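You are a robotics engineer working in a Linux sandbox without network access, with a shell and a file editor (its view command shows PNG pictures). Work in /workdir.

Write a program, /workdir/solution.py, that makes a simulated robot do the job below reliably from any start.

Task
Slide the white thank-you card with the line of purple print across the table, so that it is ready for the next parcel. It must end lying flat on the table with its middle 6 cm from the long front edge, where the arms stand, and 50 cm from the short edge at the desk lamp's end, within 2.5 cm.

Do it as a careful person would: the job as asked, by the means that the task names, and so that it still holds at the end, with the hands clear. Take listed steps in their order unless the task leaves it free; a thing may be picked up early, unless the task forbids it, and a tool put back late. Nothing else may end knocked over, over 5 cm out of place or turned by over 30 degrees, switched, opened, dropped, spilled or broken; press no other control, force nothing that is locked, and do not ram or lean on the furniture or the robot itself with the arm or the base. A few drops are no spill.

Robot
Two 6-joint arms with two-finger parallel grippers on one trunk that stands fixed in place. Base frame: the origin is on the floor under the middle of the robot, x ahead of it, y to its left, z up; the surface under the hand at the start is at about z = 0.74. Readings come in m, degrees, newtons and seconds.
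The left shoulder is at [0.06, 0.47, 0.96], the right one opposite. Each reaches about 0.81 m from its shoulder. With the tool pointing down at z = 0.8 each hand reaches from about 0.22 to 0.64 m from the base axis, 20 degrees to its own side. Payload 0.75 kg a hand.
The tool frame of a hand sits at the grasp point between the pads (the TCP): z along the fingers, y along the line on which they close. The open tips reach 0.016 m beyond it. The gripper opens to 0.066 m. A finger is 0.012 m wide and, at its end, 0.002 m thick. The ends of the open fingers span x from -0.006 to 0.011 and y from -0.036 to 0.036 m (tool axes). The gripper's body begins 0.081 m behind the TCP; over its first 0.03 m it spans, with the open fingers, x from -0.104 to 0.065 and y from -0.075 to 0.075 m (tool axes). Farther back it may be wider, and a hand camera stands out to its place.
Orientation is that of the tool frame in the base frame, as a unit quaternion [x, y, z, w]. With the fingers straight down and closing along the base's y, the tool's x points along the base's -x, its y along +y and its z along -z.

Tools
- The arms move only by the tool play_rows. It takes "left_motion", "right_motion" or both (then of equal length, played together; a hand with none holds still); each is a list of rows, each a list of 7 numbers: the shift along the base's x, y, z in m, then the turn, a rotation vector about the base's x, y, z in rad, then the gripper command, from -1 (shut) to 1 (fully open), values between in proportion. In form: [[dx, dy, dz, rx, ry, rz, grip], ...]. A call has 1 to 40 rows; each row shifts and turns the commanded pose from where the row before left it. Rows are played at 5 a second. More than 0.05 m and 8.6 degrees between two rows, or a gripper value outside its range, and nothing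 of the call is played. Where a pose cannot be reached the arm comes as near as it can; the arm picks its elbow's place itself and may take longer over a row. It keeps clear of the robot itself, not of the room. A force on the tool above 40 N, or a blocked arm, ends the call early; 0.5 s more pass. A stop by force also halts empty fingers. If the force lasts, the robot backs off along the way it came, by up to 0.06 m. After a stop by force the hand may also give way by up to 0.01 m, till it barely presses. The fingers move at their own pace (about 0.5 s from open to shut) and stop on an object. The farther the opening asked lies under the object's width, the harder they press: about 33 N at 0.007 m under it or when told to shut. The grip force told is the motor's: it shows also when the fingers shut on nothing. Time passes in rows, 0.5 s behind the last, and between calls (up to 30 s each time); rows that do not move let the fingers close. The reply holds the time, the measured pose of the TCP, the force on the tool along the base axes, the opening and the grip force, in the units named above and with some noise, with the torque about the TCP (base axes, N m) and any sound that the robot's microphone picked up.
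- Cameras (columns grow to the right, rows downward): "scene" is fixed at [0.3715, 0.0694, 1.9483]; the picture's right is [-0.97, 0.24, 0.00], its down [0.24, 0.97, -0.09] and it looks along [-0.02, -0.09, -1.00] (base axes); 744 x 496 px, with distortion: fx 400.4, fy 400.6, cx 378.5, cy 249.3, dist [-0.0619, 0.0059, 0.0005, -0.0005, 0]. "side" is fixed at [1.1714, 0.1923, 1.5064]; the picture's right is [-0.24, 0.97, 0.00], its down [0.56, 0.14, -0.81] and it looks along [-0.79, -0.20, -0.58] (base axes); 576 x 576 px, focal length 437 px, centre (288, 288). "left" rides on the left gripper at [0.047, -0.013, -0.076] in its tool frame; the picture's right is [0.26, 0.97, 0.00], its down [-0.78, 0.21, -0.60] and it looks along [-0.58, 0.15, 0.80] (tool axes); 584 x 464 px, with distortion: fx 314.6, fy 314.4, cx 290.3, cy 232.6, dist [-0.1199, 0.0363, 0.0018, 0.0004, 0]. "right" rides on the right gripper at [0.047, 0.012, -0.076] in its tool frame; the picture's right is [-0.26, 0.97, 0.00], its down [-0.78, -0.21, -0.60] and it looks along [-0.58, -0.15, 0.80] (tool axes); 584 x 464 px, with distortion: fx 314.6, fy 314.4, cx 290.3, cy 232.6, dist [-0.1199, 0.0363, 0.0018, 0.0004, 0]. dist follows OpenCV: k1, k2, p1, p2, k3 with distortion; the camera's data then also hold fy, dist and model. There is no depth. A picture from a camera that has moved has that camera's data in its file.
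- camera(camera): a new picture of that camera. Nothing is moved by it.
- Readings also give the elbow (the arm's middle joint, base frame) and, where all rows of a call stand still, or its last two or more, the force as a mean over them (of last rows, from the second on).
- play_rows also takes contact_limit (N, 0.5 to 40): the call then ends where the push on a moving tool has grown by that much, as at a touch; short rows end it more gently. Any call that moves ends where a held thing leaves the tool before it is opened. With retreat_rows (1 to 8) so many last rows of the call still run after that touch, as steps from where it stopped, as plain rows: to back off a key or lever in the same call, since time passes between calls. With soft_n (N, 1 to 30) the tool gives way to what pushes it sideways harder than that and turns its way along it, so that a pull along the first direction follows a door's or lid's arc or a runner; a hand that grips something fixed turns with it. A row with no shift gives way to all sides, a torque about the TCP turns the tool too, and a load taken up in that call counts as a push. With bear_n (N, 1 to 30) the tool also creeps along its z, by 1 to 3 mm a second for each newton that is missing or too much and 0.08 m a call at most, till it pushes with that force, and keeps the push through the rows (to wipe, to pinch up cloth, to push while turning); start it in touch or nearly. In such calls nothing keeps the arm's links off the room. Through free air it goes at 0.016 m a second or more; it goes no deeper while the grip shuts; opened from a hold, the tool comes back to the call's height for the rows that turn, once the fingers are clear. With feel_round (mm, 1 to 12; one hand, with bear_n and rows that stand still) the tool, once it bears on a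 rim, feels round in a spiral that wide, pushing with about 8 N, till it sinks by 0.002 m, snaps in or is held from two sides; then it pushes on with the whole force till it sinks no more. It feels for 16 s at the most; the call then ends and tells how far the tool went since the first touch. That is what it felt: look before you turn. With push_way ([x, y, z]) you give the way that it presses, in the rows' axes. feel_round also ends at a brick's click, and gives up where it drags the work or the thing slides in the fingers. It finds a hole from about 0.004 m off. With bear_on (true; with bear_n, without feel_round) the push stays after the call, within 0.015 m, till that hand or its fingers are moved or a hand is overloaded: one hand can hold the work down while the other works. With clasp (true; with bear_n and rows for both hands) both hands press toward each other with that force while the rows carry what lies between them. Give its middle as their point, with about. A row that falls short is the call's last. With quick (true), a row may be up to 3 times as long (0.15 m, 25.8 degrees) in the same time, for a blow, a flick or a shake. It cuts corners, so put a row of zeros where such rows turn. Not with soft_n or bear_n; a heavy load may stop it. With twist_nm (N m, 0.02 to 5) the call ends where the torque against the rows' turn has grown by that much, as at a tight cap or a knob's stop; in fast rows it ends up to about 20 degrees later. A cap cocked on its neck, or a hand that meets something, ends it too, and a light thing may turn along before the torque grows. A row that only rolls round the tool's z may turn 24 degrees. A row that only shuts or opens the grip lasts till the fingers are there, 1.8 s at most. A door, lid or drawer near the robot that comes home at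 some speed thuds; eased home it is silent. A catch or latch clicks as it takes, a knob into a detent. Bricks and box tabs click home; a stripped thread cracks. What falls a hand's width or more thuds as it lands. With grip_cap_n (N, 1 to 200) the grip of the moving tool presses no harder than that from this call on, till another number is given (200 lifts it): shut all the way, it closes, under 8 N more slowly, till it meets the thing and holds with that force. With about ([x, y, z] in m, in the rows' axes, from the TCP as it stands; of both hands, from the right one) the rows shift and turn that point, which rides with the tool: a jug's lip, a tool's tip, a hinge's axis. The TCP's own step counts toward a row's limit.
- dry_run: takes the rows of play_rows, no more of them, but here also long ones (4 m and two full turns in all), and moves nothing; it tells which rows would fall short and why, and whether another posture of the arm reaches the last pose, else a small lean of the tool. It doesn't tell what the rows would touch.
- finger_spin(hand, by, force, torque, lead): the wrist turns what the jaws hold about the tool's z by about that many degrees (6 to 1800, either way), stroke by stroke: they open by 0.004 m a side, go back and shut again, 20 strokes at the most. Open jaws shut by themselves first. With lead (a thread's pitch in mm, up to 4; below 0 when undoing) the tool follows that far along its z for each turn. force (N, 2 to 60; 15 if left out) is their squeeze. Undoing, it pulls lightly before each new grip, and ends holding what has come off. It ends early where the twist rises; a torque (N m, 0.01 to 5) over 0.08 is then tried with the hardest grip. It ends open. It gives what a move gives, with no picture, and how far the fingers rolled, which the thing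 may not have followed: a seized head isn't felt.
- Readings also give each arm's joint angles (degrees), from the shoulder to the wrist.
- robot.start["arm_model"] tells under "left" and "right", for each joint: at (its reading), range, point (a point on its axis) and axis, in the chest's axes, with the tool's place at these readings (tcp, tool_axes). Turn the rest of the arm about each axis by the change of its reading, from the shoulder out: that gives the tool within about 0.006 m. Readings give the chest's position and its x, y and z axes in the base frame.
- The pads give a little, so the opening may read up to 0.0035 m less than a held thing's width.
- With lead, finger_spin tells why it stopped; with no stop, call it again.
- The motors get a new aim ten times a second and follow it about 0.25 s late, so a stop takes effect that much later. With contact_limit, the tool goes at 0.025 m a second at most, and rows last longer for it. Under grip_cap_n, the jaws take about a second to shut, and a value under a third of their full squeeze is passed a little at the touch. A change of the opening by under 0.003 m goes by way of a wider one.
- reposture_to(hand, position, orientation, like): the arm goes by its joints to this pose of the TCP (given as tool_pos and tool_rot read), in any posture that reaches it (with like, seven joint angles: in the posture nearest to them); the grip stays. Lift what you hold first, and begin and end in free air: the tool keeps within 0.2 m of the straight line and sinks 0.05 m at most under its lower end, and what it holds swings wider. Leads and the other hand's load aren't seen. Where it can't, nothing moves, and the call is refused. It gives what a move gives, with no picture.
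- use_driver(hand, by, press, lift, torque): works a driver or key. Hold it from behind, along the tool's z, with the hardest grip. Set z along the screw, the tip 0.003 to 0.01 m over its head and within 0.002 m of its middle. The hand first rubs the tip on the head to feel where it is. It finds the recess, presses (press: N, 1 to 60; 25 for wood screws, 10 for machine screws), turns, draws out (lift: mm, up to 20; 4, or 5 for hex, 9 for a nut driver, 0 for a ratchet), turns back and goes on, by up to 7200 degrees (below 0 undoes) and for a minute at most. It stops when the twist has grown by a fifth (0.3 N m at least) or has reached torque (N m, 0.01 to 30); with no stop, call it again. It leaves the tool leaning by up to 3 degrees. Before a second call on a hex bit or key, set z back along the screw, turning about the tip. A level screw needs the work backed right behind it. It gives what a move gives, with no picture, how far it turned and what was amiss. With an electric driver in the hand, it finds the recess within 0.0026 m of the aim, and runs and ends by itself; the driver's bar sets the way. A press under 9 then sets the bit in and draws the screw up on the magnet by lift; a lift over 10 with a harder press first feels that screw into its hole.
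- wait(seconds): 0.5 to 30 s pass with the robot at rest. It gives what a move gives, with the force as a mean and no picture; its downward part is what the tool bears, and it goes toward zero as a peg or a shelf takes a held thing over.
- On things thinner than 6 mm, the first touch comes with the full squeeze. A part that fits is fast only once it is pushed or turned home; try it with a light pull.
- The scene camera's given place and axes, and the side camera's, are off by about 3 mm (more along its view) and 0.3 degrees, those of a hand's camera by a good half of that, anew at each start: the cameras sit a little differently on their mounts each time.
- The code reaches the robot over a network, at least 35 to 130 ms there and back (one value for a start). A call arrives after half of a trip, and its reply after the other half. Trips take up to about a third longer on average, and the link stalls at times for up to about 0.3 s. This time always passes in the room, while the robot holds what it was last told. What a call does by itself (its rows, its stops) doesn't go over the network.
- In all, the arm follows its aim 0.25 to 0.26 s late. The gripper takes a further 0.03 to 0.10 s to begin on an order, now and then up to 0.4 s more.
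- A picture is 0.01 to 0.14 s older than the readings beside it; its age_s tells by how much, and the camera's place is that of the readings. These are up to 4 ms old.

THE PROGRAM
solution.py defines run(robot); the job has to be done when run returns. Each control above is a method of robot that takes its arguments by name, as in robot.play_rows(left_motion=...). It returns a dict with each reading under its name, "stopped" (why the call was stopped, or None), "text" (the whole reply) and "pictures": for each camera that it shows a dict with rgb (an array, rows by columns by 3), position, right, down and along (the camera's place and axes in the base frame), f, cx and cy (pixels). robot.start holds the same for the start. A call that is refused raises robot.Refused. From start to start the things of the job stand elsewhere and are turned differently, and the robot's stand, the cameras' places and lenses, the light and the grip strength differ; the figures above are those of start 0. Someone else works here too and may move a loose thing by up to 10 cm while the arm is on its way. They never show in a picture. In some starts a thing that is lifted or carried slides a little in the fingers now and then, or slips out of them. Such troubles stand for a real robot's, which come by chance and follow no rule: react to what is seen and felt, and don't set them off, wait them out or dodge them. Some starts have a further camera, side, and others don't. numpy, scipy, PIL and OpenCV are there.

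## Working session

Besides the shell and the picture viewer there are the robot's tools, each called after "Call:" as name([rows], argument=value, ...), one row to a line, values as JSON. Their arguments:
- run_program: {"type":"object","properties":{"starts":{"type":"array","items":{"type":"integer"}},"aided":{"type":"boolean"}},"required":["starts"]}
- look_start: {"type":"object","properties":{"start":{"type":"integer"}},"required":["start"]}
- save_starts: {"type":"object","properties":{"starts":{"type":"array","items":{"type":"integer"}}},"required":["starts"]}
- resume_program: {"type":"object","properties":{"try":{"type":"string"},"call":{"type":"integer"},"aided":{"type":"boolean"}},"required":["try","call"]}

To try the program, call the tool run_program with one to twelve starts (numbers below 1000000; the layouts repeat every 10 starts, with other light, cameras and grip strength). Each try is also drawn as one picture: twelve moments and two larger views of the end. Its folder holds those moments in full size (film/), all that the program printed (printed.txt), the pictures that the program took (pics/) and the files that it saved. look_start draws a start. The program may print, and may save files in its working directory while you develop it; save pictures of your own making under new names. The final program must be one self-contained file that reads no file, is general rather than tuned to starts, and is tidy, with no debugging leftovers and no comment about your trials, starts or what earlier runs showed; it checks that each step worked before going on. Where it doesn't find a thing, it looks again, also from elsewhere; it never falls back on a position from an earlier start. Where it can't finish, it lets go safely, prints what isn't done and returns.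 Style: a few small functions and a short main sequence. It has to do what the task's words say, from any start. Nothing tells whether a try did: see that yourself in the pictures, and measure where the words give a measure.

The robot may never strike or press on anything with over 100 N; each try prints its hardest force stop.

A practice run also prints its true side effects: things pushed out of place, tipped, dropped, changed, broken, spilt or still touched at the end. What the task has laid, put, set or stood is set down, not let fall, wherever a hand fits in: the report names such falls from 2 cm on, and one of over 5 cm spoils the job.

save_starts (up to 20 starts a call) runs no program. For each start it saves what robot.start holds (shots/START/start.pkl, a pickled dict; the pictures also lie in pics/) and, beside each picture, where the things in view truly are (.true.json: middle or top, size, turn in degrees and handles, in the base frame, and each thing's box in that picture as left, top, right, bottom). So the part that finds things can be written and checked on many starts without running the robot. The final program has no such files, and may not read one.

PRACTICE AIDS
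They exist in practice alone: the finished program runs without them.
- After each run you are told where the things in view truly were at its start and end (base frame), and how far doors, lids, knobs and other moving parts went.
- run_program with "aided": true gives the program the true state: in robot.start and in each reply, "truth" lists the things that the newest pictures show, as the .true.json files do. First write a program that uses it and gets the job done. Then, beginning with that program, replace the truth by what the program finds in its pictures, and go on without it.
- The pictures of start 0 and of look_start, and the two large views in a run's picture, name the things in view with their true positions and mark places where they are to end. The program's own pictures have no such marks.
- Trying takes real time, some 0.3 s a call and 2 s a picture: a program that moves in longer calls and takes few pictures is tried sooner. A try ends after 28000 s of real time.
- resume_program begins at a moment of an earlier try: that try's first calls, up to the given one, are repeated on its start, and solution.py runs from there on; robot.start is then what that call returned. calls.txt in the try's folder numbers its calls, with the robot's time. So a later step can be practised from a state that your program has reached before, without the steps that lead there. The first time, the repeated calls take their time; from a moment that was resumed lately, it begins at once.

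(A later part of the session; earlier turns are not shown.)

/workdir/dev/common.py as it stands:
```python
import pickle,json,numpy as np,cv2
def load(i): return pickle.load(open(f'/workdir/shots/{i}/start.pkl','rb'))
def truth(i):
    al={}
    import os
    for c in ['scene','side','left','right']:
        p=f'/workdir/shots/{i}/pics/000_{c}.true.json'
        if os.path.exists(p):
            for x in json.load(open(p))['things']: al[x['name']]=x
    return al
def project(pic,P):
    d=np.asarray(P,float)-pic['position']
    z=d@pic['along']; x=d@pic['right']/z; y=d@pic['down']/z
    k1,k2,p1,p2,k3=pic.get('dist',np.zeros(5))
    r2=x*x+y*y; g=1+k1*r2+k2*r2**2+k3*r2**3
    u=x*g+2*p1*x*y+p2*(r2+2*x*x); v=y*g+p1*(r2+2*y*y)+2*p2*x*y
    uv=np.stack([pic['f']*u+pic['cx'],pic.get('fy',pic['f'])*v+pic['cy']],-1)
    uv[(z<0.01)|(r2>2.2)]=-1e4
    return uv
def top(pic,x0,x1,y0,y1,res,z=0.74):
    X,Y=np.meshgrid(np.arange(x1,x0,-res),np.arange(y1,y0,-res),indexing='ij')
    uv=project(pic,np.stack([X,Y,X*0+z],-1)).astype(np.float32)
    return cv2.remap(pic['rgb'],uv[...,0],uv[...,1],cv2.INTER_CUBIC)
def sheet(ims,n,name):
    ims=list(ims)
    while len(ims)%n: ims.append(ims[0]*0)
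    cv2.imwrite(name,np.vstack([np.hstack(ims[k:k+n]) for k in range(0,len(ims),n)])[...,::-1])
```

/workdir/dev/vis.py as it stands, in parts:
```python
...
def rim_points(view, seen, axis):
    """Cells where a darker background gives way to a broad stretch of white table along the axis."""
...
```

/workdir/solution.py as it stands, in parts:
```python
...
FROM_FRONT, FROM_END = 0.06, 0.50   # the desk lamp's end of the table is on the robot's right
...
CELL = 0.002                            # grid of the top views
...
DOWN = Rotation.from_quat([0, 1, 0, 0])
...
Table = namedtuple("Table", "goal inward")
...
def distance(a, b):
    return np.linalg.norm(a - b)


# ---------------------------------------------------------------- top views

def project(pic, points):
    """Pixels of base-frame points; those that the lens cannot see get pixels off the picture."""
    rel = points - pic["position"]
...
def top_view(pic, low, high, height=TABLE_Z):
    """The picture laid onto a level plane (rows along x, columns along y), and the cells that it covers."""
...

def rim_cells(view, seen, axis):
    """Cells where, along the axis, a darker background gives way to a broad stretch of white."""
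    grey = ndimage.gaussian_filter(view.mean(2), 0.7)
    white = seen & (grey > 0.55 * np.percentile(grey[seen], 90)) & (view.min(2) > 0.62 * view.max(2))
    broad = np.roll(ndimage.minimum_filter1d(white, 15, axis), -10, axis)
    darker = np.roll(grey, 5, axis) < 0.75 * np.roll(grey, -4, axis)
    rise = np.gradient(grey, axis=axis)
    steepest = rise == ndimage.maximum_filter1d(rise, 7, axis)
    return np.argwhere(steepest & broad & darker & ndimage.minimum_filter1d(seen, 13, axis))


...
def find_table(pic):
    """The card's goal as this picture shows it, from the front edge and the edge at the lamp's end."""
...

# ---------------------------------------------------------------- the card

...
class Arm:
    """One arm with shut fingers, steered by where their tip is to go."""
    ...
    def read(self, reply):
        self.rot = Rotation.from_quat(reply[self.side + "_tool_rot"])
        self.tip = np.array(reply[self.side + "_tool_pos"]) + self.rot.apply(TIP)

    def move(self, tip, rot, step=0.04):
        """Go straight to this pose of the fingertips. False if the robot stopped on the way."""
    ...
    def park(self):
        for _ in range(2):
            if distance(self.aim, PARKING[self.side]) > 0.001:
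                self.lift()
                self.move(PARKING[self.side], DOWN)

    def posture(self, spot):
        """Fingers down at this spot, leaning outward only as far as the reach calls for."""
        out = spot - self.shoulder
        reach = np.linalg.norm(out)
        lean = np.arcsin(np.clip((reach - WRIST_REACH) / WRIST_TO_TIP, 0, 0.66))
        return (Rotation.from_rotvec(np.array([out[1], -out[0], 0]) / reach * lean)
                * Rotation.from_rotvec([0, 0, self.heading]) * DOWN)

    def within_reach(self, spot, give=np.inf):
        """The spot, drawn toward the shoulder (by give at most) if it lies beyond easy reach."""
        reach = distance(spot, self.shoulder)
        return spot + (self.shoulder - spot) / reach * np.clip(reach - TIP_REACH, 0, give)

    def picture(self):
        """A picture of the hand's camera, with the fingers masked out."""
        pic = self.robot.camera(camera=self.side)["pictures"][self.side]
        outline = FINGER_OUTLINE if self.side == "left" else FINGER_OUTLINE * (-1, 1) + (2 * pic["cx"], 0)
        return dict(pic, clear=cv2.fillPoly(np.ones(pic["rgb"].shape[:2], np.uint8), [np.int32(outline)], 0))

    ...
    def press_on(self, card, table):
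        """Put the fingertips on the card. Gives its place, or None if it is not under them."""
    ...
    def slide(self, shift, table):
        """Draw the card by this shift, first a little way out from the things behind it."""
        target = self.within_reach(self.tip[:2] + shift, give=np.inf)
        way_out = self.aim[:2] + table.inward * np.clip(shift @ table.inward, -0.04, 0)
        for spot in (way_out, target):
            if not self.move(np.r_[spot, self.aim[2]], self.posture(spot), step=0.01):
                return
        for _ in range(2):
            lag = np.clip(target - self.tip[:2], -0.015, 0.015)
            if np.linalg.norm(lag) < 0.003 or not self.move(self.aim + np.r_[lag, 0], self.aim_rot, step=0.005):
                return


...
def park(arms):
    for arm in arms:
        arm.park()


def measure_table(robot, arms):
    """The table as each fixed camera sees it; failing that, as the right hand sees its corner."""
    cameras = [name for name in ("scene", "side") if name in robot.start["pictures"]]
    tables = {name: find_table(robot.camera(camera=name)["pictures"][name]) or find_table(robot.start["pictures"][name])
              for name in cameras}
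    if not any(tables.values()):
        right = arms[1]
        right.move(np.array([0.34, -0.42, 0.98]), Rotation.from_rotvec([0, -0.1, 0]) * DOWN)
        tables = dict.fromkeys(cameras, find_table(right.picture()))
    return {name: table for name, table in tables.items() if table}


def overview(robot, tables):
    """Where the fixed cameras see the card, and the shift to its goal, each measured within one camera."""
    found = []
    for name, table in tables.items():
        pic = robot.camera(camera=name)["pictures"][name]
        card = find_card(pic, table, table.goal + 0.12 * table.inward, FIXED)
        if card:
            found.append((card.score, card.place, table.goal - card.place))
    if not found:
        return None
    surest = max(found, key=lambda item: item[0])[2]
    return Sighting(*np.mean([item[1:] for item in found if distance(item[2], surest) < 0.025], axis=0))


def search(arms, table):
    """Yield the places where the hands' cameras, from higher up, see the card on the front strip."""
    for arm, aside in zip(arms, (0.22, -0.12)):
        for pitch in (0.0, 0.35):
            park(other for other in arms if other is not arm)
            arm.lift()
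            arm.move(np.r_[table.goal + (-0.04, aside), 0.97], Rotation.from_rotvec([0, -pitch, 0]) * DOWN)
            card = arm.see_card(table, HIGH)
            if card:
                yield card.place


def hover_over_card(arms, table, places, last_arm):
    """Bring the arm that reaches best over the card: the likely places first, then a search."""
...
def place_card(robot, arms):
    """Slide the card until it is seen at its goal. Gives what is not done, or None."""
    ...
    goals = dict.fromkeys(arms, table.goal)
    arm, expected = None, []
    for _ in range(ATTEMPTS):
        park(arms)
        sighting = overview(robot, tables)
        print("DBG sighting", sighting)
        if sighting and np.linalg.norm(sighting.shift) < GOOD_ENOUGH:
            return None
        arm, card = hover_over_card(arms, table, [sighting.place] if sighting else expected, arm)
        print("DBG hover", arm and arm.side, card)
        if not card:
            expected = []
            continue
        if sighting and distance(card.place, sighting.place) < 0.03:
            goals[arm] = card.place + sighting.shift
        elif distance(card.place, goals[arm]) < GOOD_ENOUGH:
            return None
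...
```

Call:
run_program(starts=[5,8,19,11])

```text
start 5: the program ran to its end; ended at 35 s after 27 calls; force stops 0; side effects: none; picture: runs/008_start5/film.png
truly, at the start (base frame, m): order card middle [0.394, 0.104, 0.74], turned -90.0 degrees; front strip top [0.435, 0.0, 0.74], turned -90.0 degrees; printed pumpkin middle [0.605, 0.18, 0.767], turned -90.0 degrees; postal scale tare button middle [0.614, 0.295, 0.759], slid to -0.0 (shut 0.0, open 0.002); bat charm middle [0.591, 0.102, 0.741], turned -80.0 degrees; small ghost figurine middle [0.649, 0.237, 0.769], turned -78.0 degrees; rose charm middle [0.585, 0.055, 0.741], turned -50.0 degrees; marker pen middle [0.643, 0.056, 0.749], turned 4.0 degrees; power key of the postal scale middle [0.614, 0.405, 0.759], slid to -0.0 (shut 0.0, open 0.002); broken-off print support middle [0.704, 0.19, 0.749], turned -90.0 degrees; moon charm middle [0.597, 0.003, 0.741], turned -110.0 degrees; scrap tin middle [0.72, 0.19, 0.765], turned -90.0 degrees; spider charm middle [0.589, -0.045, 0.741], turned -102.0 degrees; broken-off print support middle [0.72, 0.19, 0.749], turned -90.0 degrees; ghost charm middle [0.591, -0.235, 0.741], turned -72.0 degrees; postal scale middle [0.7, 0.35, 0.749], turned -90.0 degrees
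truly, at the end (base frame, m): order card middle [0.354, -0.068, 0.74], turned -90.0 degrees; front strip top [0.435, 0.0, 0.74], turned -90.0 degrees; power key of the postal scale middle [0.614, 0.405, 0.759], slid to -0.0 (shut 0.0, open 0.002); postal scale tare button middle [0.614, 0.295, 0.759], slid to -0.0 (shut 0.0, open 0.002); ghost charm middle [0.591, -0.235, 0.741], turned -72.0 degrees; key of the turntable middle [0.605, -0.35, 0.757], slid to -0.0 (shut 0.0, open 0.002); small coffin box lid middle [0.635, 0.511, 0.772], turned -90.0 degrees; small coffin box middle [0.635, 0.511, 0.755], turned -90.0 degrees
truly, parts that move: postal scale tare button slides from 0 (shut) to 2 (open) mm: -0 at the start, -0 to -0 on the way, -0 at the end; power key of the postal scale slides from 0 (shut) to 2 (open) mm: -0 at the start, -0 to -0 on the way, -0 at the end; key of the turntable slides from 0 (shut) to 2 (open) mm: -0 at the start, -0 to -0 on the way, -0 at the end; turntable plate turns from 0 (shut) to 360 (open) degrees: -0 at the start, -0 to -0 on the way, -0 at the end
DBG sighting Sighting(place=array([0.39141472, 0.10192494]), shift=array([-0.03699954, -0.17432763]))
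DBG hover left Card(score=np.float64(442.1218559472143), place=array([0.39363922, 0.09995767]), turn=np.float64(4.738568919164605), scale=np.float64(1.0))
DBG press [0.39392207 0.10018796]
DBG sighting Sighting(place=array([ 0.34754952, -0.07638427]), shift=array([0.00600062, 0.00161506]))
Done: the card lies at its goal and the hands are clear.

start 8: the program ran to its end; ended at 58 s after 45 calls; force stops 0; side effects: none; picture: runs/008_start8/film.png
truly, at the start (base frame, m): order card middle [0.571, 0.013, 0.74], turned -90.0 degrees; front strip top [0.535, 0.05, 0.74], turned -90.0 degrees; rose charm middle [0.685, 0.105, 0.741], turned -50.0 degrees; bat charm middle [0.691, 0.152, 0.741], turned -80.0 degrees; moon charm middle [0.697, 0.053, 0.741], turned -110.0 degrees; printed pumpkin middle [0.705, 0.23, 0.767], turned -90.0 degrees; spider charm middle [0.689, 0.005, 0.741], turned -102.0 degrees; marker pen middle [0.743, 0.106, 0.749], turned 4.0 degrees; ghost charm middle [0.691, -0.185, 0.741], turned -72.0 degrees; marker pen cap middle [0.747, 0.052, 0.749], turned 4.0 degrees; key of the turntable middle [0.705, -0.3, 0.757], slid to -0.0 (shut 0.0, open 0.002); postal scale tare button middle [0.714, 0.345, 0.759], slid to -0.0 (shut 0.0, open 0.002); small ghost figurine middle [0.749, 0.287, 0.769], turned -78.0 degrees; candle charm middle [0.744, -0.191, 0.741], turned -120.0 degrees
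truly, at the end (base frame, m): order card middle [0.457, -0.013, 0.74], turned -97.0 degrees; front strip top [0.535, 0.05, 0.74], turned -90.0 degrees
truly, parts that move: key of the turntable slides from 0 (shut) to 2 (open) mm: -0 at the start, -0 to -0 on the way, -0 at the end; postal scale tare button slides from 0 (shut) to 2 (open) mm: -0 at the start, -0 to -0 on the way, -0 at the end
DBG sighting Sighting(place=array([0.56655535, 0.0110441 ]), shift=array([-0.107    , -0.0309935]))
DBG hover left Card(score=np.float64(676.6046142578125), place=array([0.5661053 , 0.02637897]), turn=np.float64(4.71238898038469), scale=np.float64(0.9))
DBG press None
DBG sighting Sighting(place=array([0.51555535, 0.0440441 ]), shift=array([-0.056    , -0.0639935]))
DBG hover left Card(score=np.float64(639.3340766456392), place=array([0.51645991, 0.05819006]), turn=np.float64(4.633849164044945), scale=np.float64(0.95))
DBG press [0.52609177 0.05494786]
DBG sighting Sighting(place=array([ 0.45255535, -0.0149559 ]), shift=array([ 0.007    , -0.0049935]))
Done: the card lies at its goal and the hands are clear.

start 19: the program ran to its end; ended at 56 s after 43 calls; force stops 0; side effects: none; picture: runs/008_start19/film.png
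truly, at the start (base frame, m): order card middle [0.536, 0.17, 0.74], turned -90.0 degrees; front strip top [0.485, 0.05, 0.74], turned -90.0 degrees; postal scale tare button middle [0.664, 0.345, 0.759], slid to -0.0 (shut 0.0, open 0.002); printed pumpkin middle [0.655, 0.23, 0.767], turned -90.0 degrees; small ghost figurine middle [0.699, 0.287, 0.769], turned -78.0 degrees; power key of the postal scale middle [0.664, 0.455, 0.759], slid to -0.0 (shut 0.0, open 0.002); bat charm middle [0.641, 0.152, 0.741], turned -80.0 degrees; ghost charm middle [0.641, -0.185, 0.741], turned -72.0 degrees; spider charm middle [0.639, 0.005, 0.741], turned -102.0 degrees; postal scale middle [0.75, 0.4, 0.749], turned -90.0 degrees; rose charm middle [0.635, 0.105, 0.741], turned -50.0 degrees; broken-off print support middle [0.754, 0.24, 0.749], turned -90.0 degrees; small coffin box lid middle [0.685, 0.561, 0.772], turned -90.0 degrees; scrap tin middle [0.77, 0.24, 0.765], turned -90.0 degrees; marker pen middle [0.693, 0.106, 0.749], turned 4.0 degrees; broken-off print support middle [0.77, 0.24, 0.749], turned -90.0 degrees
truly, at the end (base frame, m): order card middle [0.412, -0.017, 0.74], turned -92.0 degrees; front strip top [0.485, 0.05, 0.74], turned -90.0 degrees; postal scale tare button middle [0.664, 0.345, 0.759], slid to -0.0 (shut 0.0, open 0.002); power key of the postal scale middle [0.664, 0.455, 0.759], slid to -0.0 (shut 0.0, open 0.002)
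truly, parts that move: postal scale tare button slides from 0 (shut) to 2 (open) mm: -0 at the start, -0 to -0 on the way, -0 at the end; power key of the postal scale slides from 0 (shut) to 2 (open) mm: -0 at the start, -0 to -0 on the way, -0 at the end; key of the turntable slides from 0 (shut) to 2 (open) mm: -0 at the start, -0 to -0 on the way, -0 at the end; turntable plate turns from 0 (shut) to 360 (open) degrees: -0 at the start, -0 to -0 on the way, -0 at the end
DBG sighting Sighting(place=array([0.53480767, 0.171507  ]), shift=array([-0.12499991, -0.18608092]))
DBG hover left Card(score=np.float64(548.9938726688898), place=array([0.53787421, 0.16546471]), turn=np.float64(4.686209041604775), scale=np.float64(1.0))
DBG press [0.53755166 0.16435738]
DBG sighting Sighting(place=array([ 0.41780767, -0.007493  ]), shift=array([-0.00799991, -0.00708092]))
DBG hover left Card(score=np.float64(543.3512362666964), place=array([ 0.41930947, -0.0175603 ]), turn=np.float64(4.66002910282486), scale=np.float64(1.0))
DBG press [ 0.41604225 -0.01540012]
DBG sighting Sighting(place=array([ 0.41080767, -0.015493  ]), shift=array([-0.00099991,  0.00091908]))
Done: the card lies at its goal and the hands are clear.

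start 11: the program ran to its end; ended at 52 s after 43 calls; force stops 0; side effects: none; picture: runs/008_start11/film.png
truly, at the start (base frame, m): order card middle [0.519, -0.039, 0.74], turned -90.0 degrees; front strip top [0.435, -0.05, 0.74], turned -90.0 degrees; printed pumpkin middle [0.605, 0.13, 0.767], turned -90.0 degrees; bat charm middle [0.591, 0.052, 0.741], turned -80.0 degrees; rose charm middle [0.585, 0.005, 0.741], turned -50.0 degrees; ghost charm middle [0.591, -0.285, 0.741], turned -72.0 degrees; postal scale tare button middle [0.614, 0.245, 0.759], slid to -0.0 (shut 0.0, open 0.002); key of the turntable middle [0.605, -0.4, 0.757], slid to -0.0 (shut 0.0, open 0.002); small ghost figurine middle [0.649, 0.187, 0.769], turned -78.0 degrees; moon charm middle [0.597, -0.047, 0.741], turned -110.0 degrees; marker pen middle [0.643, 0.006, 0.749], turned 4.0 degrees; candle charm middle [0.644, -0.291, 0.741], turned -120.0 degrees; spider charm middle [0.589, -0.095, 0.741], turned -102.0 degrees; power key of the postal scale middle [0.614, 0.355, 0.759], slid to -0.0 (shut 0.0, open 0.002); broken-off print support middle [0.704, 0.14, 0.749], turned -90.0 degrees; marker pen cap middle [0.647, -0.048, 0.749], turned 4.0 degrees
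truly, at the end (base frame, m): order card middle [0.366, -0.116, 0.74], turned -90.0 degrees; front strip top [0.435, -0.05, 0.74], turned -90.0 degrees; power key of the postal scale middle [0.614, 0.355, 0.759], slid to -0.0 (shut 0.0, open 0.002); ghost charm middle [0.591, -0.285, 0.741], turned -72.0 degrees; small coffin box lid middle [0.635, 0.461, 0.772], turned -90.0 degrees; key of the turntable middle [0.605, -0.4, 0.757], slid to -0.0 (shut 0.0, open 0.002); small coffin box middle [0.635, 0.461, 0.755], turned -90.0 degrees; postal scale tare button middle [0.614, 0.245, 0.759], slid to -0.0 (shut 0.0, open 0.002); right dust flap of the large white mailer box middle [0.637, 0.623, 0.844], turned to 125.0 degrees (shut 0.0, open 200.0)
truly, parts that move: postal scale tare button slides from 0 (shut) to 2 (open) mm: -0 at the start, -0 to -0 on the way, -0 at the end; key of the turntable slides from 0 (shut) to 2 (open) mm: -0 at the start, -0 to -0 on the way, -0 at the end; power key of the postal scale slides from 0 (shut) to 2 (open) mm: -0 at the start, -0 to -0 on the way, -0 at the end; turntable plate turns from 0 (shut) to 360 (open) degrees: -0 at the start, -0 to -0 on the way, -0 at the end; right dust flap of the large white mailer box turns from 0 (shut) to 200 (open) degrees: 125 at the start, 125 to 125 on the way, 125 at the end; print key of the label printer slides from 0 (shut) to 2 (open) mm: -0 at the start, -0 to -0 on the way, -0 at the end
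DBG sighting Sighting(place=array([ 0.51687918, -0.03643204]), shift=array([-0.15599981, -0.07280076]))
DBG hover right Card(score=np.float64(587.0214111328125), place=array([ 0.5232837 , -0.02675415]), turn=np.float64(4.71238898038469), scale=np.float64(1.0))
DBG press [ 0.51715144 -0.02703925]
DBG sighting Sighting(place=array([ 0.37187918, -0.10343204]), shift=array([-0.01099981, -0.00580076]))
DBG hover right Card(score=np.float64(508.8219360351563), place=array([ 0.3787307 , -0.10027566]), turn=np.float64(4.71238898038469), scale=np.float64(1.0))
DBG press [ 0.37290268 -0.09969654]
DBG sighting Sighting(place=array([ 0.36387918, -0.11443204]), shift=array([-0.00299981,  0.00519924]))
Done: the card lies at its goal and the hands are clear.
```

```bash
cd /workdir && python3 - <<'EOF'
s=open('solution.py').read()
s=s.replace("[sighting.place] if sighting else expected, arm)","([sighting.place] if sighting else []) + expected, arm)")
open('dev/main.py','w').write(s)
open('solution.py','w').write(s+'''

_run=run
def run(robot):
    global overview
    overview=lambda r,t: None
    robot.start["pictures"].pop("side",None)
    np.set_printoptions(precision=3,suppress=True,legacy="1.25")
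    arms=[Arm(robot,s) for s in ("left","right")]
    park(arms); arms[1].move(np.array([0.34, -0.42, 0.98]), Rotation.from_rotvec([0, -0.1, 0]) * DOWN)
    print("hand table",find_table(arms[1].picture()))
    try: print(place_card(robot,arms))
    finally: park(arms)
''')
EOF
```

```text
(no output)
```

Call:
run_program(starts=[10,17,28,24])

```text
start 10: the program ran to its end; ended at 43 s after 30 calls; force stops 0; side effects: none; picture: runs/009_start10/film.png
truly, at the start (base frame, m): order card middle [0.357, 0.093, 0.74], turned -90.0 degrees; front strip top [0.435, 0.0, 0.74], turned -90.0 degrees; printed pumpkin middle [0.605, 0.18, 0.767], turned -90.0 degrees; bat charm middle [0.591, 0.102, 0.741], turned -80.0 degrees; rose charm middle [0.585, 0.055, 0.741], turned -50.0 degrees; spider charm middle [0.589, -0.045, 0.741], turned -102.0 degrees; ghost charm middle [0.591, -0.235, 0.741], turned -72.0 degrees; postal scale tare button middle [0.614, 0.295, 0.759], slid to -0.0 (shut 0.0, open 0.002); small ghost figurine middle [0.649, 0.237, 0.769], turned -78.0 degrees; moon charm middle [0.597, 0.003, 0.741], turned -110.0 degrees; marker pen middle [0.643, 0.056, 0.749], turned 4.0 degrees; candle charm middle [0.644, -0.241, 0.741], turned -120.0 degrees; rubber stamp middle [0.69, -0.09, 0.779], turned -90.0 degrees; marker pen cap middle [0.647, 0.002, 0.749], turned 4.0 degrees; key of the turntable middle [0.605, -0.35, 0.757], slid to -0.0 (shut 0.0, open 0.002); broken-off print support middle [0.704, 0.19, 0.749], turned -90.0 degrees
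truly, at the end (base frame, m): order card middle [0.359, -0.083, 0.74], turned -91.0 degrees; front strip top [0.435, 0.0, 0.74], turned -90.0 degrees; power key of the postal scale middle [0.614, 0.405, 0.759], slid to -0.0 (shut 0.0, open 0.002); postal scale tare button middle [0.614, 0.295, 0.759], slid to -0.0 (shut 0.0, open 0.002); ghost charm middle [0.591, -0.235, 0.741], turned -72.0 degrees; key of the turntable middle [0.605, -0.35, 0.757], slid to -0.0 (shut 0.0, open 0.002); small coffin box lid middle [0.635, 0.511, 0.772], turned -90.0 degrees; small coffin box middle [0.635, 0.511, 0.755], turned -90.0 degrees; printed pumpkin middle [0.605, 0.18, 0.767], turned -90.0 degrees
truly, parts that move: postal scale tare button slides from 0 (shut) to 2 (open) mm: -0 at the start, -0 to -0 on the way, -0 at the end; key of the turntable slides from 0 (shut) to 2 (open) mm: -0 at the start, -0 to -0 on the way, -0 at the end; power key of the postal scale slides from 0 (shut) to 2 (open) mm: -0 at the start, -0 to -0 on the way, -0 at the end; turntable plate turns from 0 (shut) to 360 (open) degrees: -0 at the start, -0 to -0 on the way, -0 at the end
hand table None
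DBG sighting None
DBG hover left Card(score=478.2601508102367, place=array([0.354, 0.105]), turn=4.6600291028248595, scale=1.0)
DBG press [0.358 0.105]
DBG sighting None
DBG hover left Card(score=580.9301098644619, place=array([ 0.357, -0.068]), turn=4.66002910282486, scale=0.95)
None

start 17: the program ran to its end; ended at 41 s after 29 calls; force stops 0; side effects: none; picture: runs/009_start17/film.png
truly, at the start (base frame, m): order card middle [0.564, -0.047, 0.74], turned -90.0 degrees; front strip top [0.535, -0.05, 0.74], turned -90.0 degrees; ghost charm middle [0.691, -0.285, 0.741], turned -72.0 degrees; key of the turntable middle [0.705, -0.4, 0.757], slid to -0.0 (shut 0.0, open 0.002); candle charm middle [0.744, -0.291, 0.741], turned -120.0 degrees; spider charm middle [0.689, -0.095, 0.741], turned -102.0 degrees; turntable plate middle [0.8, -0.4, 0.771], turned to -0.0 degrees (shut 0.0, open 360.0); display turntable middle [0.782, -0.4, 0.753], turned -90.0 degrees; rubber stamp middle [0.79, -0.14, 0.779], turned -90.0 degrees; ink pad middle [0.819, -0.258, 0.747], turned -90.0 degrees; moon charm middle [0.697, -0.047, 0.741], turned -110.0 degrees; printed pumpkin middle [0.705, 0.13, 0.767], turned -90.0 degrees; bat charm middle [0.691, 0.052, 0.741], turned -80.0 degrees; rose charm middle [0.685, 0.005, 0.741], turned -50.0 degrees; marker pen cap middle [0.747, -0.048, 0.749], turned 4.0 degrees; postal scale tare button middle [0.714, 0.245, 0.759], slid to -0.0 (shut 0.0, open 0.002)
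truly, at the end (base frame, m): order card middle [0.46, -0.102, 0.74], turned -91.0 degrees; front strip top [0.535, -0.05, 0.74], turned -90.0 degrees
truly, parts that move: key of the turntable slides from 0 (shut) to 2 (open) mm: -0 at the start, -0 to -0 on the way, -0 at the end; turntable plate turns from 0 (shut) to 360 (open) degrees: -0 at the start, -0 to -0 on the way, -0 at the end; postal scale tare button slides from 0 (shut) to 2 (open) mm: -0 at the start, -0 to -0 on the way, -0 at the end; ink pad lid turns from 0 (shut) to 180 (open) degrees: 180 at the start, 180 to 180 on the way, 180 at the end; power key of the postal scale slides from 0 (shut) to 2 (open) mm: -0 at the start, -0 to -0 on the way, -0 at the end
hand table None
DBG sighting None
DBG hover right Card(score=623.1212012759808, place=array([ 0.556, -0.052]), turn=4.76474885794452, scale=0.9)
DBG press [ 0.564 -0.051]
DBG sighting None
DBG hover right Card(score=527.8529965201079, place=array([ 0.459, -0.114]), turn=4.738568919164605, scale=1.0)
None

start 28: the program ran to its end; ended at 60 s after 45 calls; force stops 0; side effects: none; picture: runs/009_start28/film.png
truly, at the start (base frame, m): order card middle [0.571, 0.013, 0.74], turned -90.0 degrees; front strip top [0.535, 0.05, 0.74], turned -90.0 degrees; rose charm middle [0.685, 0.105, 0.741], turned -50.0 degrees; bat charm middle [0.691, 0.153, 0.741], turned -80.0 degrees; ghost charm middle [0.691, -0.185, 0.741], turned -72.0 degrees; printed pumpkin middle [0.705, 0.23, 0.767], turned -90.0 degrees; moon charm middle [0.697, 0.053, 0.741], turned -110.0 degrees; spider charm middle [0.689, 0.006, 0.741], turned -102.0 degrees; marker pen middle [0.743, 0.106, 0.749], turned 4.0 degrees; key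 of the turntable middle [0.705, -0.3, 0.757], slid to -0.0 (shut 0.0, open 0.002); candle charm middle [0.744, -0.191, 0.741], turned -120.0 degrees; marker pen cap middle [0.747, 0.052, 0.749], turned 4.0 degrees; postal scale tare button middle [0.714, 0.345, 0.759], slid to -0.0 (shut 0.0, open 0.002); small ghost figurine middle [0.749, 0.287, 0.769], turned -78.0 degrees
truly, at the end (base frame, m): order card middle [0.46, -0.011, 0.74], turned -89.0 degrees; front strip top [0.535, 0.05, 0.74], turned -90.0 degrees
truly, parts that move: key of the turntable slides from 0 (shut) to 2 (open) mm: -0 at the start, -0 to -0 on the way, -0 at the end; postal scale tare button slides from 0 (shut) to 2 (open) mm: -0 at the start, -0 to -0 on the way, -0 at the end; power key of the postal scale slides from 0 (shut) to 2 (open) mm: -0 at the start, -0 to -0 on the way, -0 at the end; print key of the label printer slides from 0 (shut) to 2 (open) mm: -0 at the start, -0 to -0 on the way, -0 at the end
hand table None
DBG sighting None
DBG hover left Card(score=704.9742973183972, place=array([0.57 , 0.025]), turn=4.738568919164605, scale=0.9)
DBG press None
DBG sighting None
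DBG hover left Card(score=640.6794171847196, place=array([0.552, 0.117]), turn=4.738568919164605, scale=0.95)
DBG press [0.562 0.113]
DBG sighting None
DBG hover left Card(score=383.53195189158396, place=array([0.461, 0.002]), turn=4.738568919164605, scale=0.95)
None

start 24: the program ran to its end; ended at 46 s after 30 calls; force stops 0; side effects: none; picture: runs/009_start24/film.png
truly, at the start (base frame, m): order card middle [0.511, 0.063, 0.74], turned -90.0 degrees; front strip top [0.435, 0.0, 0.74], turned -90.0 degrees; ghost charm middle [0.591, -0.235, 0.741], turned -72.0 degrees; spider charm middle [0.589, -0.045, 0.741], turned -102.0 degrees; key of the turntable middle [0.605, -0.35, 0.757], slid to -0.0 (shut 0.0, open 0.002); candle charm middle [0.644, -0.241, 0.741], turned -120.0 degrees; moon charm middle [0.597, 0.003, 0.741], turned -110.0 degrees; rubber stamp middle [0.69, -0.09, 0.779], turned -90.0 degrees; rose charm middle [0.585, 0.055, 0.741], turned -50.0 degrees; marker pen cap middle [0.647, 0.002, 0.749], turned 4.0 degrees; ink pad middle [0.719, -0.208, 0.747], turned -90.0 degrees; printed pumpkin middle [0.605, 0.18, 0.767], turned -90.0 degrees; bat charm middle [0.591, 0.102, 0.741], turned -80.0 degrees; turntable plate middle [0.7, -0.35, 0.771], turned to -0.0 degrees (shut 0.0, open 360.0); display turntable middle [0.682, -0.35, 0.753], turned -90.0 degrees; marker pen middle [0.643, 0.056, 0.749], turned 4.0 degrees
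truly, at the end (base frame, m): order card middle [0.366, -0.066, 0.74], turned -92.0 degrees; front strip top [0.435, 0.0, 0.74], turned -90.0 degrees; power key of the postal scale middle [0.614, 0.405, 0.759], slid to -0.0 (shut 0.0, open 0.002); ghost charm middle [0.591, -0.235, 0.741], turned -72.0 degrees; key of the turntable middle [0.605, -0.35, 0.757], slid to -0.0 (shut 0.0, open 0.002); postal scale tare button middle [0.614, 0.295, 0.759], slid to -0.0 (shut 0.0, open 0.002); small coffin box lid middle [0.635, 0.511, 0.772], turned -90.0 degrees; small coffin box middle [0.635, 0.511, 0.755], turned -90.0 degrees
truly, parts that move: key of the turntable slides from 0 (shut) to 2 (open) mm: -0 at the start, -0 to -0 on the way, -0 at the end; turntable plate turns from 0 (shut) to 360 (open) degrees: -0 at the start, -0 to -0 on the way, -0 at the end; power key of the postal scale slides from 0 (shut) to 2 (open) mm: -0 at the start, -0 to -0 on the way, -0 at the end; postal scale tare button slides from 0 (shut) to 2 (open) mm: -0 at the start, -0 to -0 on the way, -0 at the end
hand table None
DBG sighting None
DBG hover left Card(score=612.2569985698585, place=array([0.512, 0.064]), turn=4.6600291028248595, scale=1.0)
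DBG press [0.512 0.061]
DBG sighting None
DBG hover left Card(score=567.5757936176348, place=array([ 0.367, -0.064]), turn=4.633849164044945, scale=1.0)
None
```

```bash
cd /workdir/dev && cat > v.py <<'EOF'
import sys; sys.path.insert(0,'/workdir')
from common import sheet
import solution as S, numpy as np, cv2, glob, json
ims=[]
for d in sorted(glob.glob(f'/workdir/runs/{sys.argv[1]}_*')):
    f=sorted(x for x in glob.glob(d+'/pics/*_right.png') if '000_' not in x)[0]
    im=cv2.imread(f)[...,::-1]; ims.append(cv2.resize(im,None,fx=.6,fy=.6,interpolation=cv2.INTER_AREA))
sheet(ims,4,'/workdir/pics/v.png')
EOF
python3 v.py 009
```

```text
(no output)
```

View /workdir/pics/v.png

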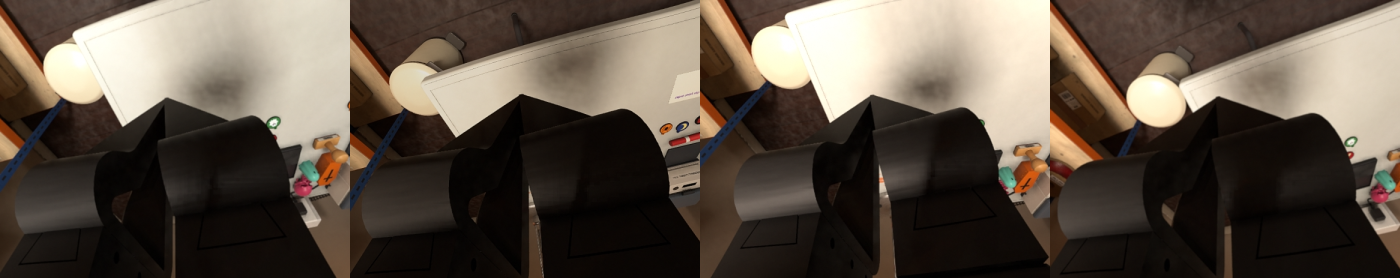

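```bash
cd /workdir && python3 - <<'EOF'
s=open('dev/main.py').read()
a=s.index('def rim_cells'); b=s.index('# ---------------------------------------------------------------- the card')
s=s[:a]+'''def rim_points(pic, axis):
    """Points of the table's plane where, along x or y, a darker background gives way to a stretch of white."""
    low = np.array([0.1, -1.0])
    view, seen = top_view(pic, low, np.array([1.0, 0.7]))
    if not seen.any():
        return np.empty((0, 2))
    grey = ndimage.gaussian_filter(view.mean(2), 0.7)
    white = seen & (grey > 0.55 * np.percentile(grey[seen], 90)) & (view.min(2) > 0.62 * view.max(2))
    broad = np.roll(ndimage.minimum_filter1d(white, 15, axis), -10, axis)
    darker = np.roll(grey, 5, axis) < 0.75 * np.roll(grey, -4, axis)
    rise = np.gradient(grey, axis=axis)
    steepest = rise == ndimage.maximum_filter1d(rise, 7, axis)
    return low + CELL * np.argwhere(steepest & broad & darker & ndimage.minimum_filter1d(seen, 13, axis))


def longest_line(points, angles):
    """The largest set of points that lie on one line whose normal has one of these angles."""
    best = points[:0]
    for angle in angles if len(points) else []:
        offsets = points @ (np.cos(angle), np.sin(angle))
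        order = np.sort(offsets)
        start = order[np.argmax(np.searchsorted(order, order + 3 * CELL) - np.arange(len(order)))]
        best = max(best, points[(offsets >= start) & (offsets <= start + 3 * CELL)], key=len)
    return best


def find_table(pic, end_pic=None):
    """The card's goal, from the front edge and the edge at the lamp's end (in end_pic, if that is given)."""
    front = longest_line(rim_points(pic, 0), np.radians(np.arange(-25, 25.1, 0.25)))
    if len(front) * CELL < 0.25:
        return None
    slope = np.polyfit(front[:, 1], front[:, 0], 1)[0]
    inward, leftward = np.array([[1, -slope], [slope, 1]]) / np.hypot(1, slope)
    front_at = np.mean(front @ inward)
    rim = rim_points(end_pic or pic, 1)
    depth = rim @ inward - front_at
    near_corner = rim @ leftward < np.sort(front @ leftward)[round(0.12 / CELL)]
    askew = np.radians(np.arange(-6, 7) if end_pic else [0])
    end = longest_line(rim[near_corner & (depth > 0) & (depth < 0.45)], np.arctan2(1, slope) + askew)
    if len(end) * CELL < 0.08:
        return None
    return Table((front_at + FROM_FRONT) * inward + (np.mean(end @ leftward) + FROM_END) * leftward, inward)


'''+s[b:]
a=s.index('def measure_table'); b=s.index('def overview')
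s=s[:a]+'''def measure_table(robot, right_arm):
    """The table as each fixed camera sees it. If none shows the lamp's end, the right hand looks at it."""
    earlier = robot.start["pictures"]
    pics = {name: robot.camera(camera=name)["pictures"][name] for name in ("scene", "side") if name in earlier}
    tables = {name: find_table(pic) or find_table(earlier[name]) for name, pic in pics.items()}
    if not any(tables.values()):
        right_arm.move(np.array([0.35, -0.42, 0.98]), pitched(0.4))
        end_pic = right_arm.picture()
        tables = {name: find_table(pic, end_pic) for name, pic in pics.items()}
    return {name: table for name, table in tables.items() if table}


'''+s[b:]
s=s.replace("measure_table(robot, arms)","measure_table(robot, arms[1])")
s=s.replace("Rotation.from_rotvec([0, -pitch, 0]) * DOWN)","pitched(pitch))")
s=s.replace('''    return np.linalg.norm(a - b)
''','''    return np.linalg.norm(a - b)


def pitched(angle):
    """The tool pointing down, tipped forward by this angle."""
    return Rotation.from_rotvec([0, -angle, 0]) * DOWN
''')
s=s.replace("self.within_reach(self.tip[:2] + shift, give=np.inf)","self.within_reach(self.tip[:2] + shift)")
open('dev/main.py','w').write(s)
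open('solution.py','w').write(s+'''

def run(robot):
    np.set_printoptions(precision=3,suppress=True,legacy="1.25")
    arms=[Arm(robot,s) for s in ("left","right")]
    park(arms); sc=robot.camera(camera="scene")["pictures"]["scene"]
    arms[1].move(np.array([0.35, -0.42, 0.98]), pitched(0.4))
    t=find_table(sc); print("hand table",find_table(sc,arms[1].picture()),t.goal)
    park(arms); s=overview(robot,{"scene":t})
    arm,card=hover_over_card(arms,t,[s.place] if s else [],None)
    p=None
    while p is None:
        p=arm.press_on(card,t)
        if p is None: arm,card=hover_over_card(arms,t,[],None)
    k=int(round((t.goal[0]-0.36)/0.05))
    to=np.array([t.goal[0]+0.165,0.0]) if k==2 else t.goal+[0.09,0.12]
    end=arm.tip[:2]+to-p
    if k!=2: arm.heading+=0.7 if k==0 else -0.7
    arm.move(np.r_[end,arm.aim[2]],arm.posture(end),step=0.005)
    print("SETUP",to)
    try: print(place_card(robot,arms))
    finally: park(arms)
''')
EOF
```

```text
(no output)
```

Call:
run_program(starts=[7,18,6,3])

```text
start 7: the program ran to its end; ended at 82 s after 65 calls; force stops 0; side effects: none; picture: runs/010_start7/film.png
truly, at the start (base frame, m): order card middle [0.564, -0.047, 0.74], turned -90.0 degrees; front strip top [0.535, -0.05, 0.74], turned -90.0 degrees; ghost charm middle [0.691, -0.285, 0.741], turned -72.0 degrees; key of the turntable middle [0.705, -0.4, 0.757], slid to -0.0 (shut 0.0, open 0.002); spider charm middle [0.689, -0.095, 0.741], turned -102.0 degrees; candle charm middle [0.744, -0.291, 0.741], turned -120.0 degrees; moon charm middle [0.697, -0.047, 0.741], turned -110.0 degrees; bat charm middle [0.691, 0.052, 0.741], turned -80.0 degrees; rose charm middle [0.685, 0.005, 0.741], turned -50.0 degrees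; rubber stamp middle [0.79, -0.14, 0.779], turned -90.0 degrees; printed pumpkin middle [0.705, 0.13, 0.767], turned -90.0 degrees; turntable plate middle [0.8, -0.4, 0.771], turned to -0.0 degrees (shut 0.0, open 360.0); display turntable middle [0.782, -0.4, 0.753], turned -90.0 degrees; marker pen cap middle [0.747, -0.048, 0.749], turned 4.0 degrees; ink pad middle [0.819, -0.258, 0.747], turned -90.0 degrees; postal scale tare button middle [0.714, 0.245, 0.759], slid to -0.0 (shut 0.0, open 0.002)
truly, at the end (base frame, m): order card middle [0.464, -0.126, 0.74], turned -87.0 degrees; front strip top [0.535, -0.05, 0.74], turned -90.0 degrees
truly, parts that move: key of the turntable slides from 0 (shut) to 2 (open) mm: -0 at the start, -0 to -0 on the way, -0 at the end; turntable plate turns from 0 (shut) to 360 (open) degrees: -0 at the start, -0 to -0 on the way, -0 at the end; postal scale tare button slides from 0 (shut) to 2 (open) mm: -0 at the start, -0 to -0 on the way, -0 at the end
hand table Table(goal=array([ 0.458, -0.127]), inward=array([ 1.   , -0.004])) [ 0.458 -0.119]
SETUP [0.623 0.   ]
DBG sighting Sighting(place=array([ 0.615, -0.006]), shift=array([-0.155, -0.114]))
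DBG hover right Card(score=691.6760389780849, place=array([ 0.61 , -0.008]), turn=4.790928796724434, scale=0.9)
DBG press [ 0.618 -0.005]
DBG sighting Sighting(place=array([ 0.45 , -0.115]), shift=array([ 0.01 , -0.005]))
DBG hover right Card(score=616.1909175982261, place=array([ 0.456, -0.122]), turn=4.790928796724434, scale=1.0)
DBG press [ 0.459 -0.116]
DBG sighting Sighting(place=array([ 0.461, -0.129]), shift=array([-0.001,  0.009]))
None

start 18: the program ran to its end; ended at 57 s after 43 calls; force stops 0; side effects: none; picture: runs/010_start18/film.png
truly, at the start (base frame, m): order card middle [0.571, 0.013, 0.74], turned -90.0 degrees; front strip top [0.535, 0.05, 0.74], turned -90.0 degrees; ghost charm middle [0.691, -0.185, 0.741], turned -72.0 degrees; bat charm middle [0.691, 0.152, 0.741], turned -80.0 degrees; printed pumpkin middle [0.705, 0.23, 0.767], turned -90.0 degrees; rose charm middle [0.685, 0.105, 0.741], turned -50.0 degrees; key of the turntable middle [0.705, -0.3, 0.757], slid to -0.0 (shut 0.0, open 0.002); moon charm middle [0.697, 0.053, 0.741], turned -110.0 degrees
truly, at the end (base frame, m): order card middle [0.462, -0.016, 0.74], turned -95.0 degrees; front strip top [0.535, 0.05, 0.74], turned -90.0 degrees
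truly, parts that move: key of the turntable slides from 0 (shut) to 2 (open) mm: -0 at the start, -0 to -0 on the way, -0 at the end; postal scale tare button slides from 0 (shut) to 2 (open) mm: -0 at the start, -0 to -0 on the way, -0 at the end; print key of the label printer slides from 0 (shut) to 2 (open) mm: -0 at the start, -0 to -0 on the way, -0 at the end; turntable plate turns from 0 (shut) to 360 (open) degrees: -0 at the start, -0 to -0 on the way, -0 at the end
hand table Table(goal=array([ 0.45, -0.02]), inward=array([1.   , 0.001])) [ 0.45  -0.017]
SETUP [0.615 0.   ]
DBG sighting Sighting(place=array([ 0.601, -0.012]), shift=array([-0.148, -0.006]))
DBG hover right Card(score=508.88585350549573, place=array([ 0.604, -0.006]), turn=4.895648551844094, scale=1.05)
DBG press [ 0.604 -0.004]
DBG sighting Sighting(place=array([ 0.457, -0.017]), shift=array([-0.004, -0.001]))
None

start 6: the program ran to its end; ended at 61 s after 48 calls; force stops 0; side effects: none; picture: runs/010_start6/film.png
truly, at the start (base frame, m): order card middle [0.457, 0.032, 0.74], turned -90.0 degrees; front strip top [0.435, 0.05, 0.74], turned -90.0 degrees; ghost charm middle [0.591, -0.185, 0.741], turned -72.0 degrees; rose charm middle [0.585, 0.105, 0.741], turned -50.0 degrees; bat charm middle [0.591, 0.152, 0.741], turned -80.0 degrees; printed pumpkin middle [0.605, 0.23, 0.767], turned -90.0 degrees; key of the turntable middle [0.605, -0.3, 0.757], slid to -0.0 (shut 0.0, open 0.002); moon charm middle [0.597, 0.053, 0.741], turned -110.0 degrees; spider charm middle [0.589, 0.005, 0.741], turned -102.0 degrees; candle charm middle [0.644, -0.191, 0.741], turned -120.0 degrees; marker pen middle [0.643, 0.106, 0.749], turned 4.0 degrees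; marker pen cap middle [0.647, 0.052, 0.749], turned 4.0 degrees; small ghost figurine middle [0.649, 0.287, 0.769], turned -78.0 degrees; postal scale tare button middle [0.614, 0.345, 0.759], slid to -0.0 (shut 0.0, open 0.002); rubber stamp middle [0.69, -0.04, 0.779], turned -90.0 degrees; turntable plate middle [0.7, -0.3, 0.771], turned to -0.0 degrees (shut 0.0, open 360.0)
truly, at the end (base frame, m): order card middle [0.363, -0.014, 0.74], turned -85.0 degrees; front strip top [0.435, 0.05, 0.74], turned -90.0 degrees; postal scale tare button middle [0.614, 0.345, 0.759], slid to -0.0 (shut 0.0, open 0.002); power key of the postal scale middle [0.614, 0.455, 0.759], slid to -0.0 (shut 0.0, open 0.002); key of the turntable middle [0.605, -0.3, 0.757], slid to -0.0 (shut 0.0, open 0.002); ghost charm middle [0.591, -0.185, 0.741], turned -72.0 degrees; printed pumpkin middle [0.605, 0.23, 0.767], turned -90.0 degrees; small coffin box lid middle [0.635, 0.561, 0.772], turned -90.0 degrees; small ghost figurine middle [0.649, 0.287, 0.769], turned -78.0 degrees
truly, parts that move: key of the turntable slides from 0 (shut) to 2 (open) mm: -0 at the start, -0 to -0 on the way, -0 at the end; postal scale tare button slides from 0 (shut) to 2 (open) mm: -0 at the start, -0 to -0 on the way, -0 at the end; turntable plate turns from 0 (shut) to 360 (open) degrees: -0 at the start, -0 to -0 on the way, -0 at the end; power key of the postal scale slides from 0 (shut) to 2 (open) mm: -0 at the start, -0 to -0 on the way, -0 at the end
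hand table Table(goal=array([ 0.358, -0.019]), inward=array([1., 0.])) [ 0.358 -0.012]
SETUP [0.448 0.108]
DBG sighting Sighting(place=array([0.448, 0.106]), shift=array([-0.085, -0.118]))
DBG hover left Card(score=477.01772244662135, place=array([0.447, 0.1  ]), turn=4.817108735504349, scale=1.0)
DBG press [0.449 0.102]
DBG sighting Sighting(place=array([ 0.363, -0.013]), shift=array([0.   , 0.001]))
None

start 3: the program ran to its end; ended at 132 s after 110 calls; force stops 0; side effects: none; picture: runs/010_start3/film.png
truly, at the start (base frame, m): order card middle [0.515, 0.063, 0.74], turned -90.0 degrees; front strip top [0.485, 0.0, 0.74], turned -90.0 degrees; printed pumpkin middle [0.655, 0.18, 0.767], turned -90.0 degrees; bat charm middle [0.641, 0.102, 0.741], turned -80.0 degrees; rose charm middle [0.635, 0.055, 0.741], turned -50.0 degrees; postal scale tare button middle [0.664, 0.295, 0.759], slid to -0.0 (shut 0.0, open 0.002); small ghost figurine middle [0.699, 0.237, 0.769], turned -78.0 degrees; moon charm middle [0.647, 0.003, 0.741], turned -110.0 degrees; ghost charm middle [0.641, -0.235, 0.741], turned -72.0 degrees; marker pen middle [0.693, 0.056, 0.749], turned 4.0 degrees; spider charm middle [0.639, -0.045, 0.741], turned -102.0 degrees; marker pen cap middle [0.697, 0.002, 0.749], turned 4.0 degrees; power key of the postal scale middle [0.664, 0.405, 0.759], slid to -0.0 (shut 0.0, open 0.002); broken-off print support middle [0.754, 0.19, 0.749], turned -90.0 degrees; key of the turntable middle [0.655, -0.35, 0.757], slid to -0.0 (shut 0.0, open 0.002); candle charm middle [0.694, -0.241, 0.741], turned -120.0 degrees
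truly, at the end (base frame, m): order card middle [0.413, -0.057, 0.74], turned -92.0 degrees; front strip top [0.485, 0.0, 0.74], turned -90.0 degrees; power key of the postal scale middle [0.664, 0.405, 0.759], slid to -0.0 (shut 0.0, open 0.002)
truly, parts that move: postal scale tare button slides from 0 (shut) to 2 (open) mm: -0 at the start, -0 to -0 on the way, -0 at the end; power key of the postal scale slides from 0 (shut) to 2 (open) mm: -0 at the start, -0 to -0 on the way, -0 at the end; key of the turntable slides from 0 (shut) to 2 (open) mm: -0 at the start, -0 to -0 on the way, -0 at the end
hand table Table(goal=array([ 0.408, -0.069]), inward=array([1., 0.])) [ 0.408 -0.066]
SETUP [0.498 0.054]
DBG sighting Sighting(place=array([0.501, 0.062]), shift=array([-0.09 , -0.127]))
DBG hover left Card(score=629.8191136218823, place=array([0.507, 0.07 ]), turn=4.5553093477052, scale=0.95)
DBG press [0.505 0.061]
DBG sighting Sighting(place=array([ 0.422, -0.052]), shift=array([-0.011, -0.013]))
DBG hover left Card(score=626.068620375224, place=array([ 0.424, -0.043]), turn=4.529129408925285, scale=0.95)
DBG press [ 0.423 -0.056]
DBG sighting Sighting(place=array([ 0.403, -0.052]), shift=array([ 0.008, -0.013]))
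DBG hover left Card(score=611.1515296982748, place=array([ 0.408, -0.044]), turn=4.529129408925285, scale=0.95)
DBG press [ 0.408 -0.058]
DBG sighting Sighting(place=array([ 0.415, -0.052]), shift=array([-0.004, -0.013]))
DBG hover left Card(score=585.1780438855735, place=array([ 0.417, -0.045]), turn=4.529129408925285, scale=0.95)
DBG press [ 0.417 -0.056]
DBG sighting Sighting(place=array([ 0.411, -0.056]), shift=array([ 0.   , -0.009]))
None
```

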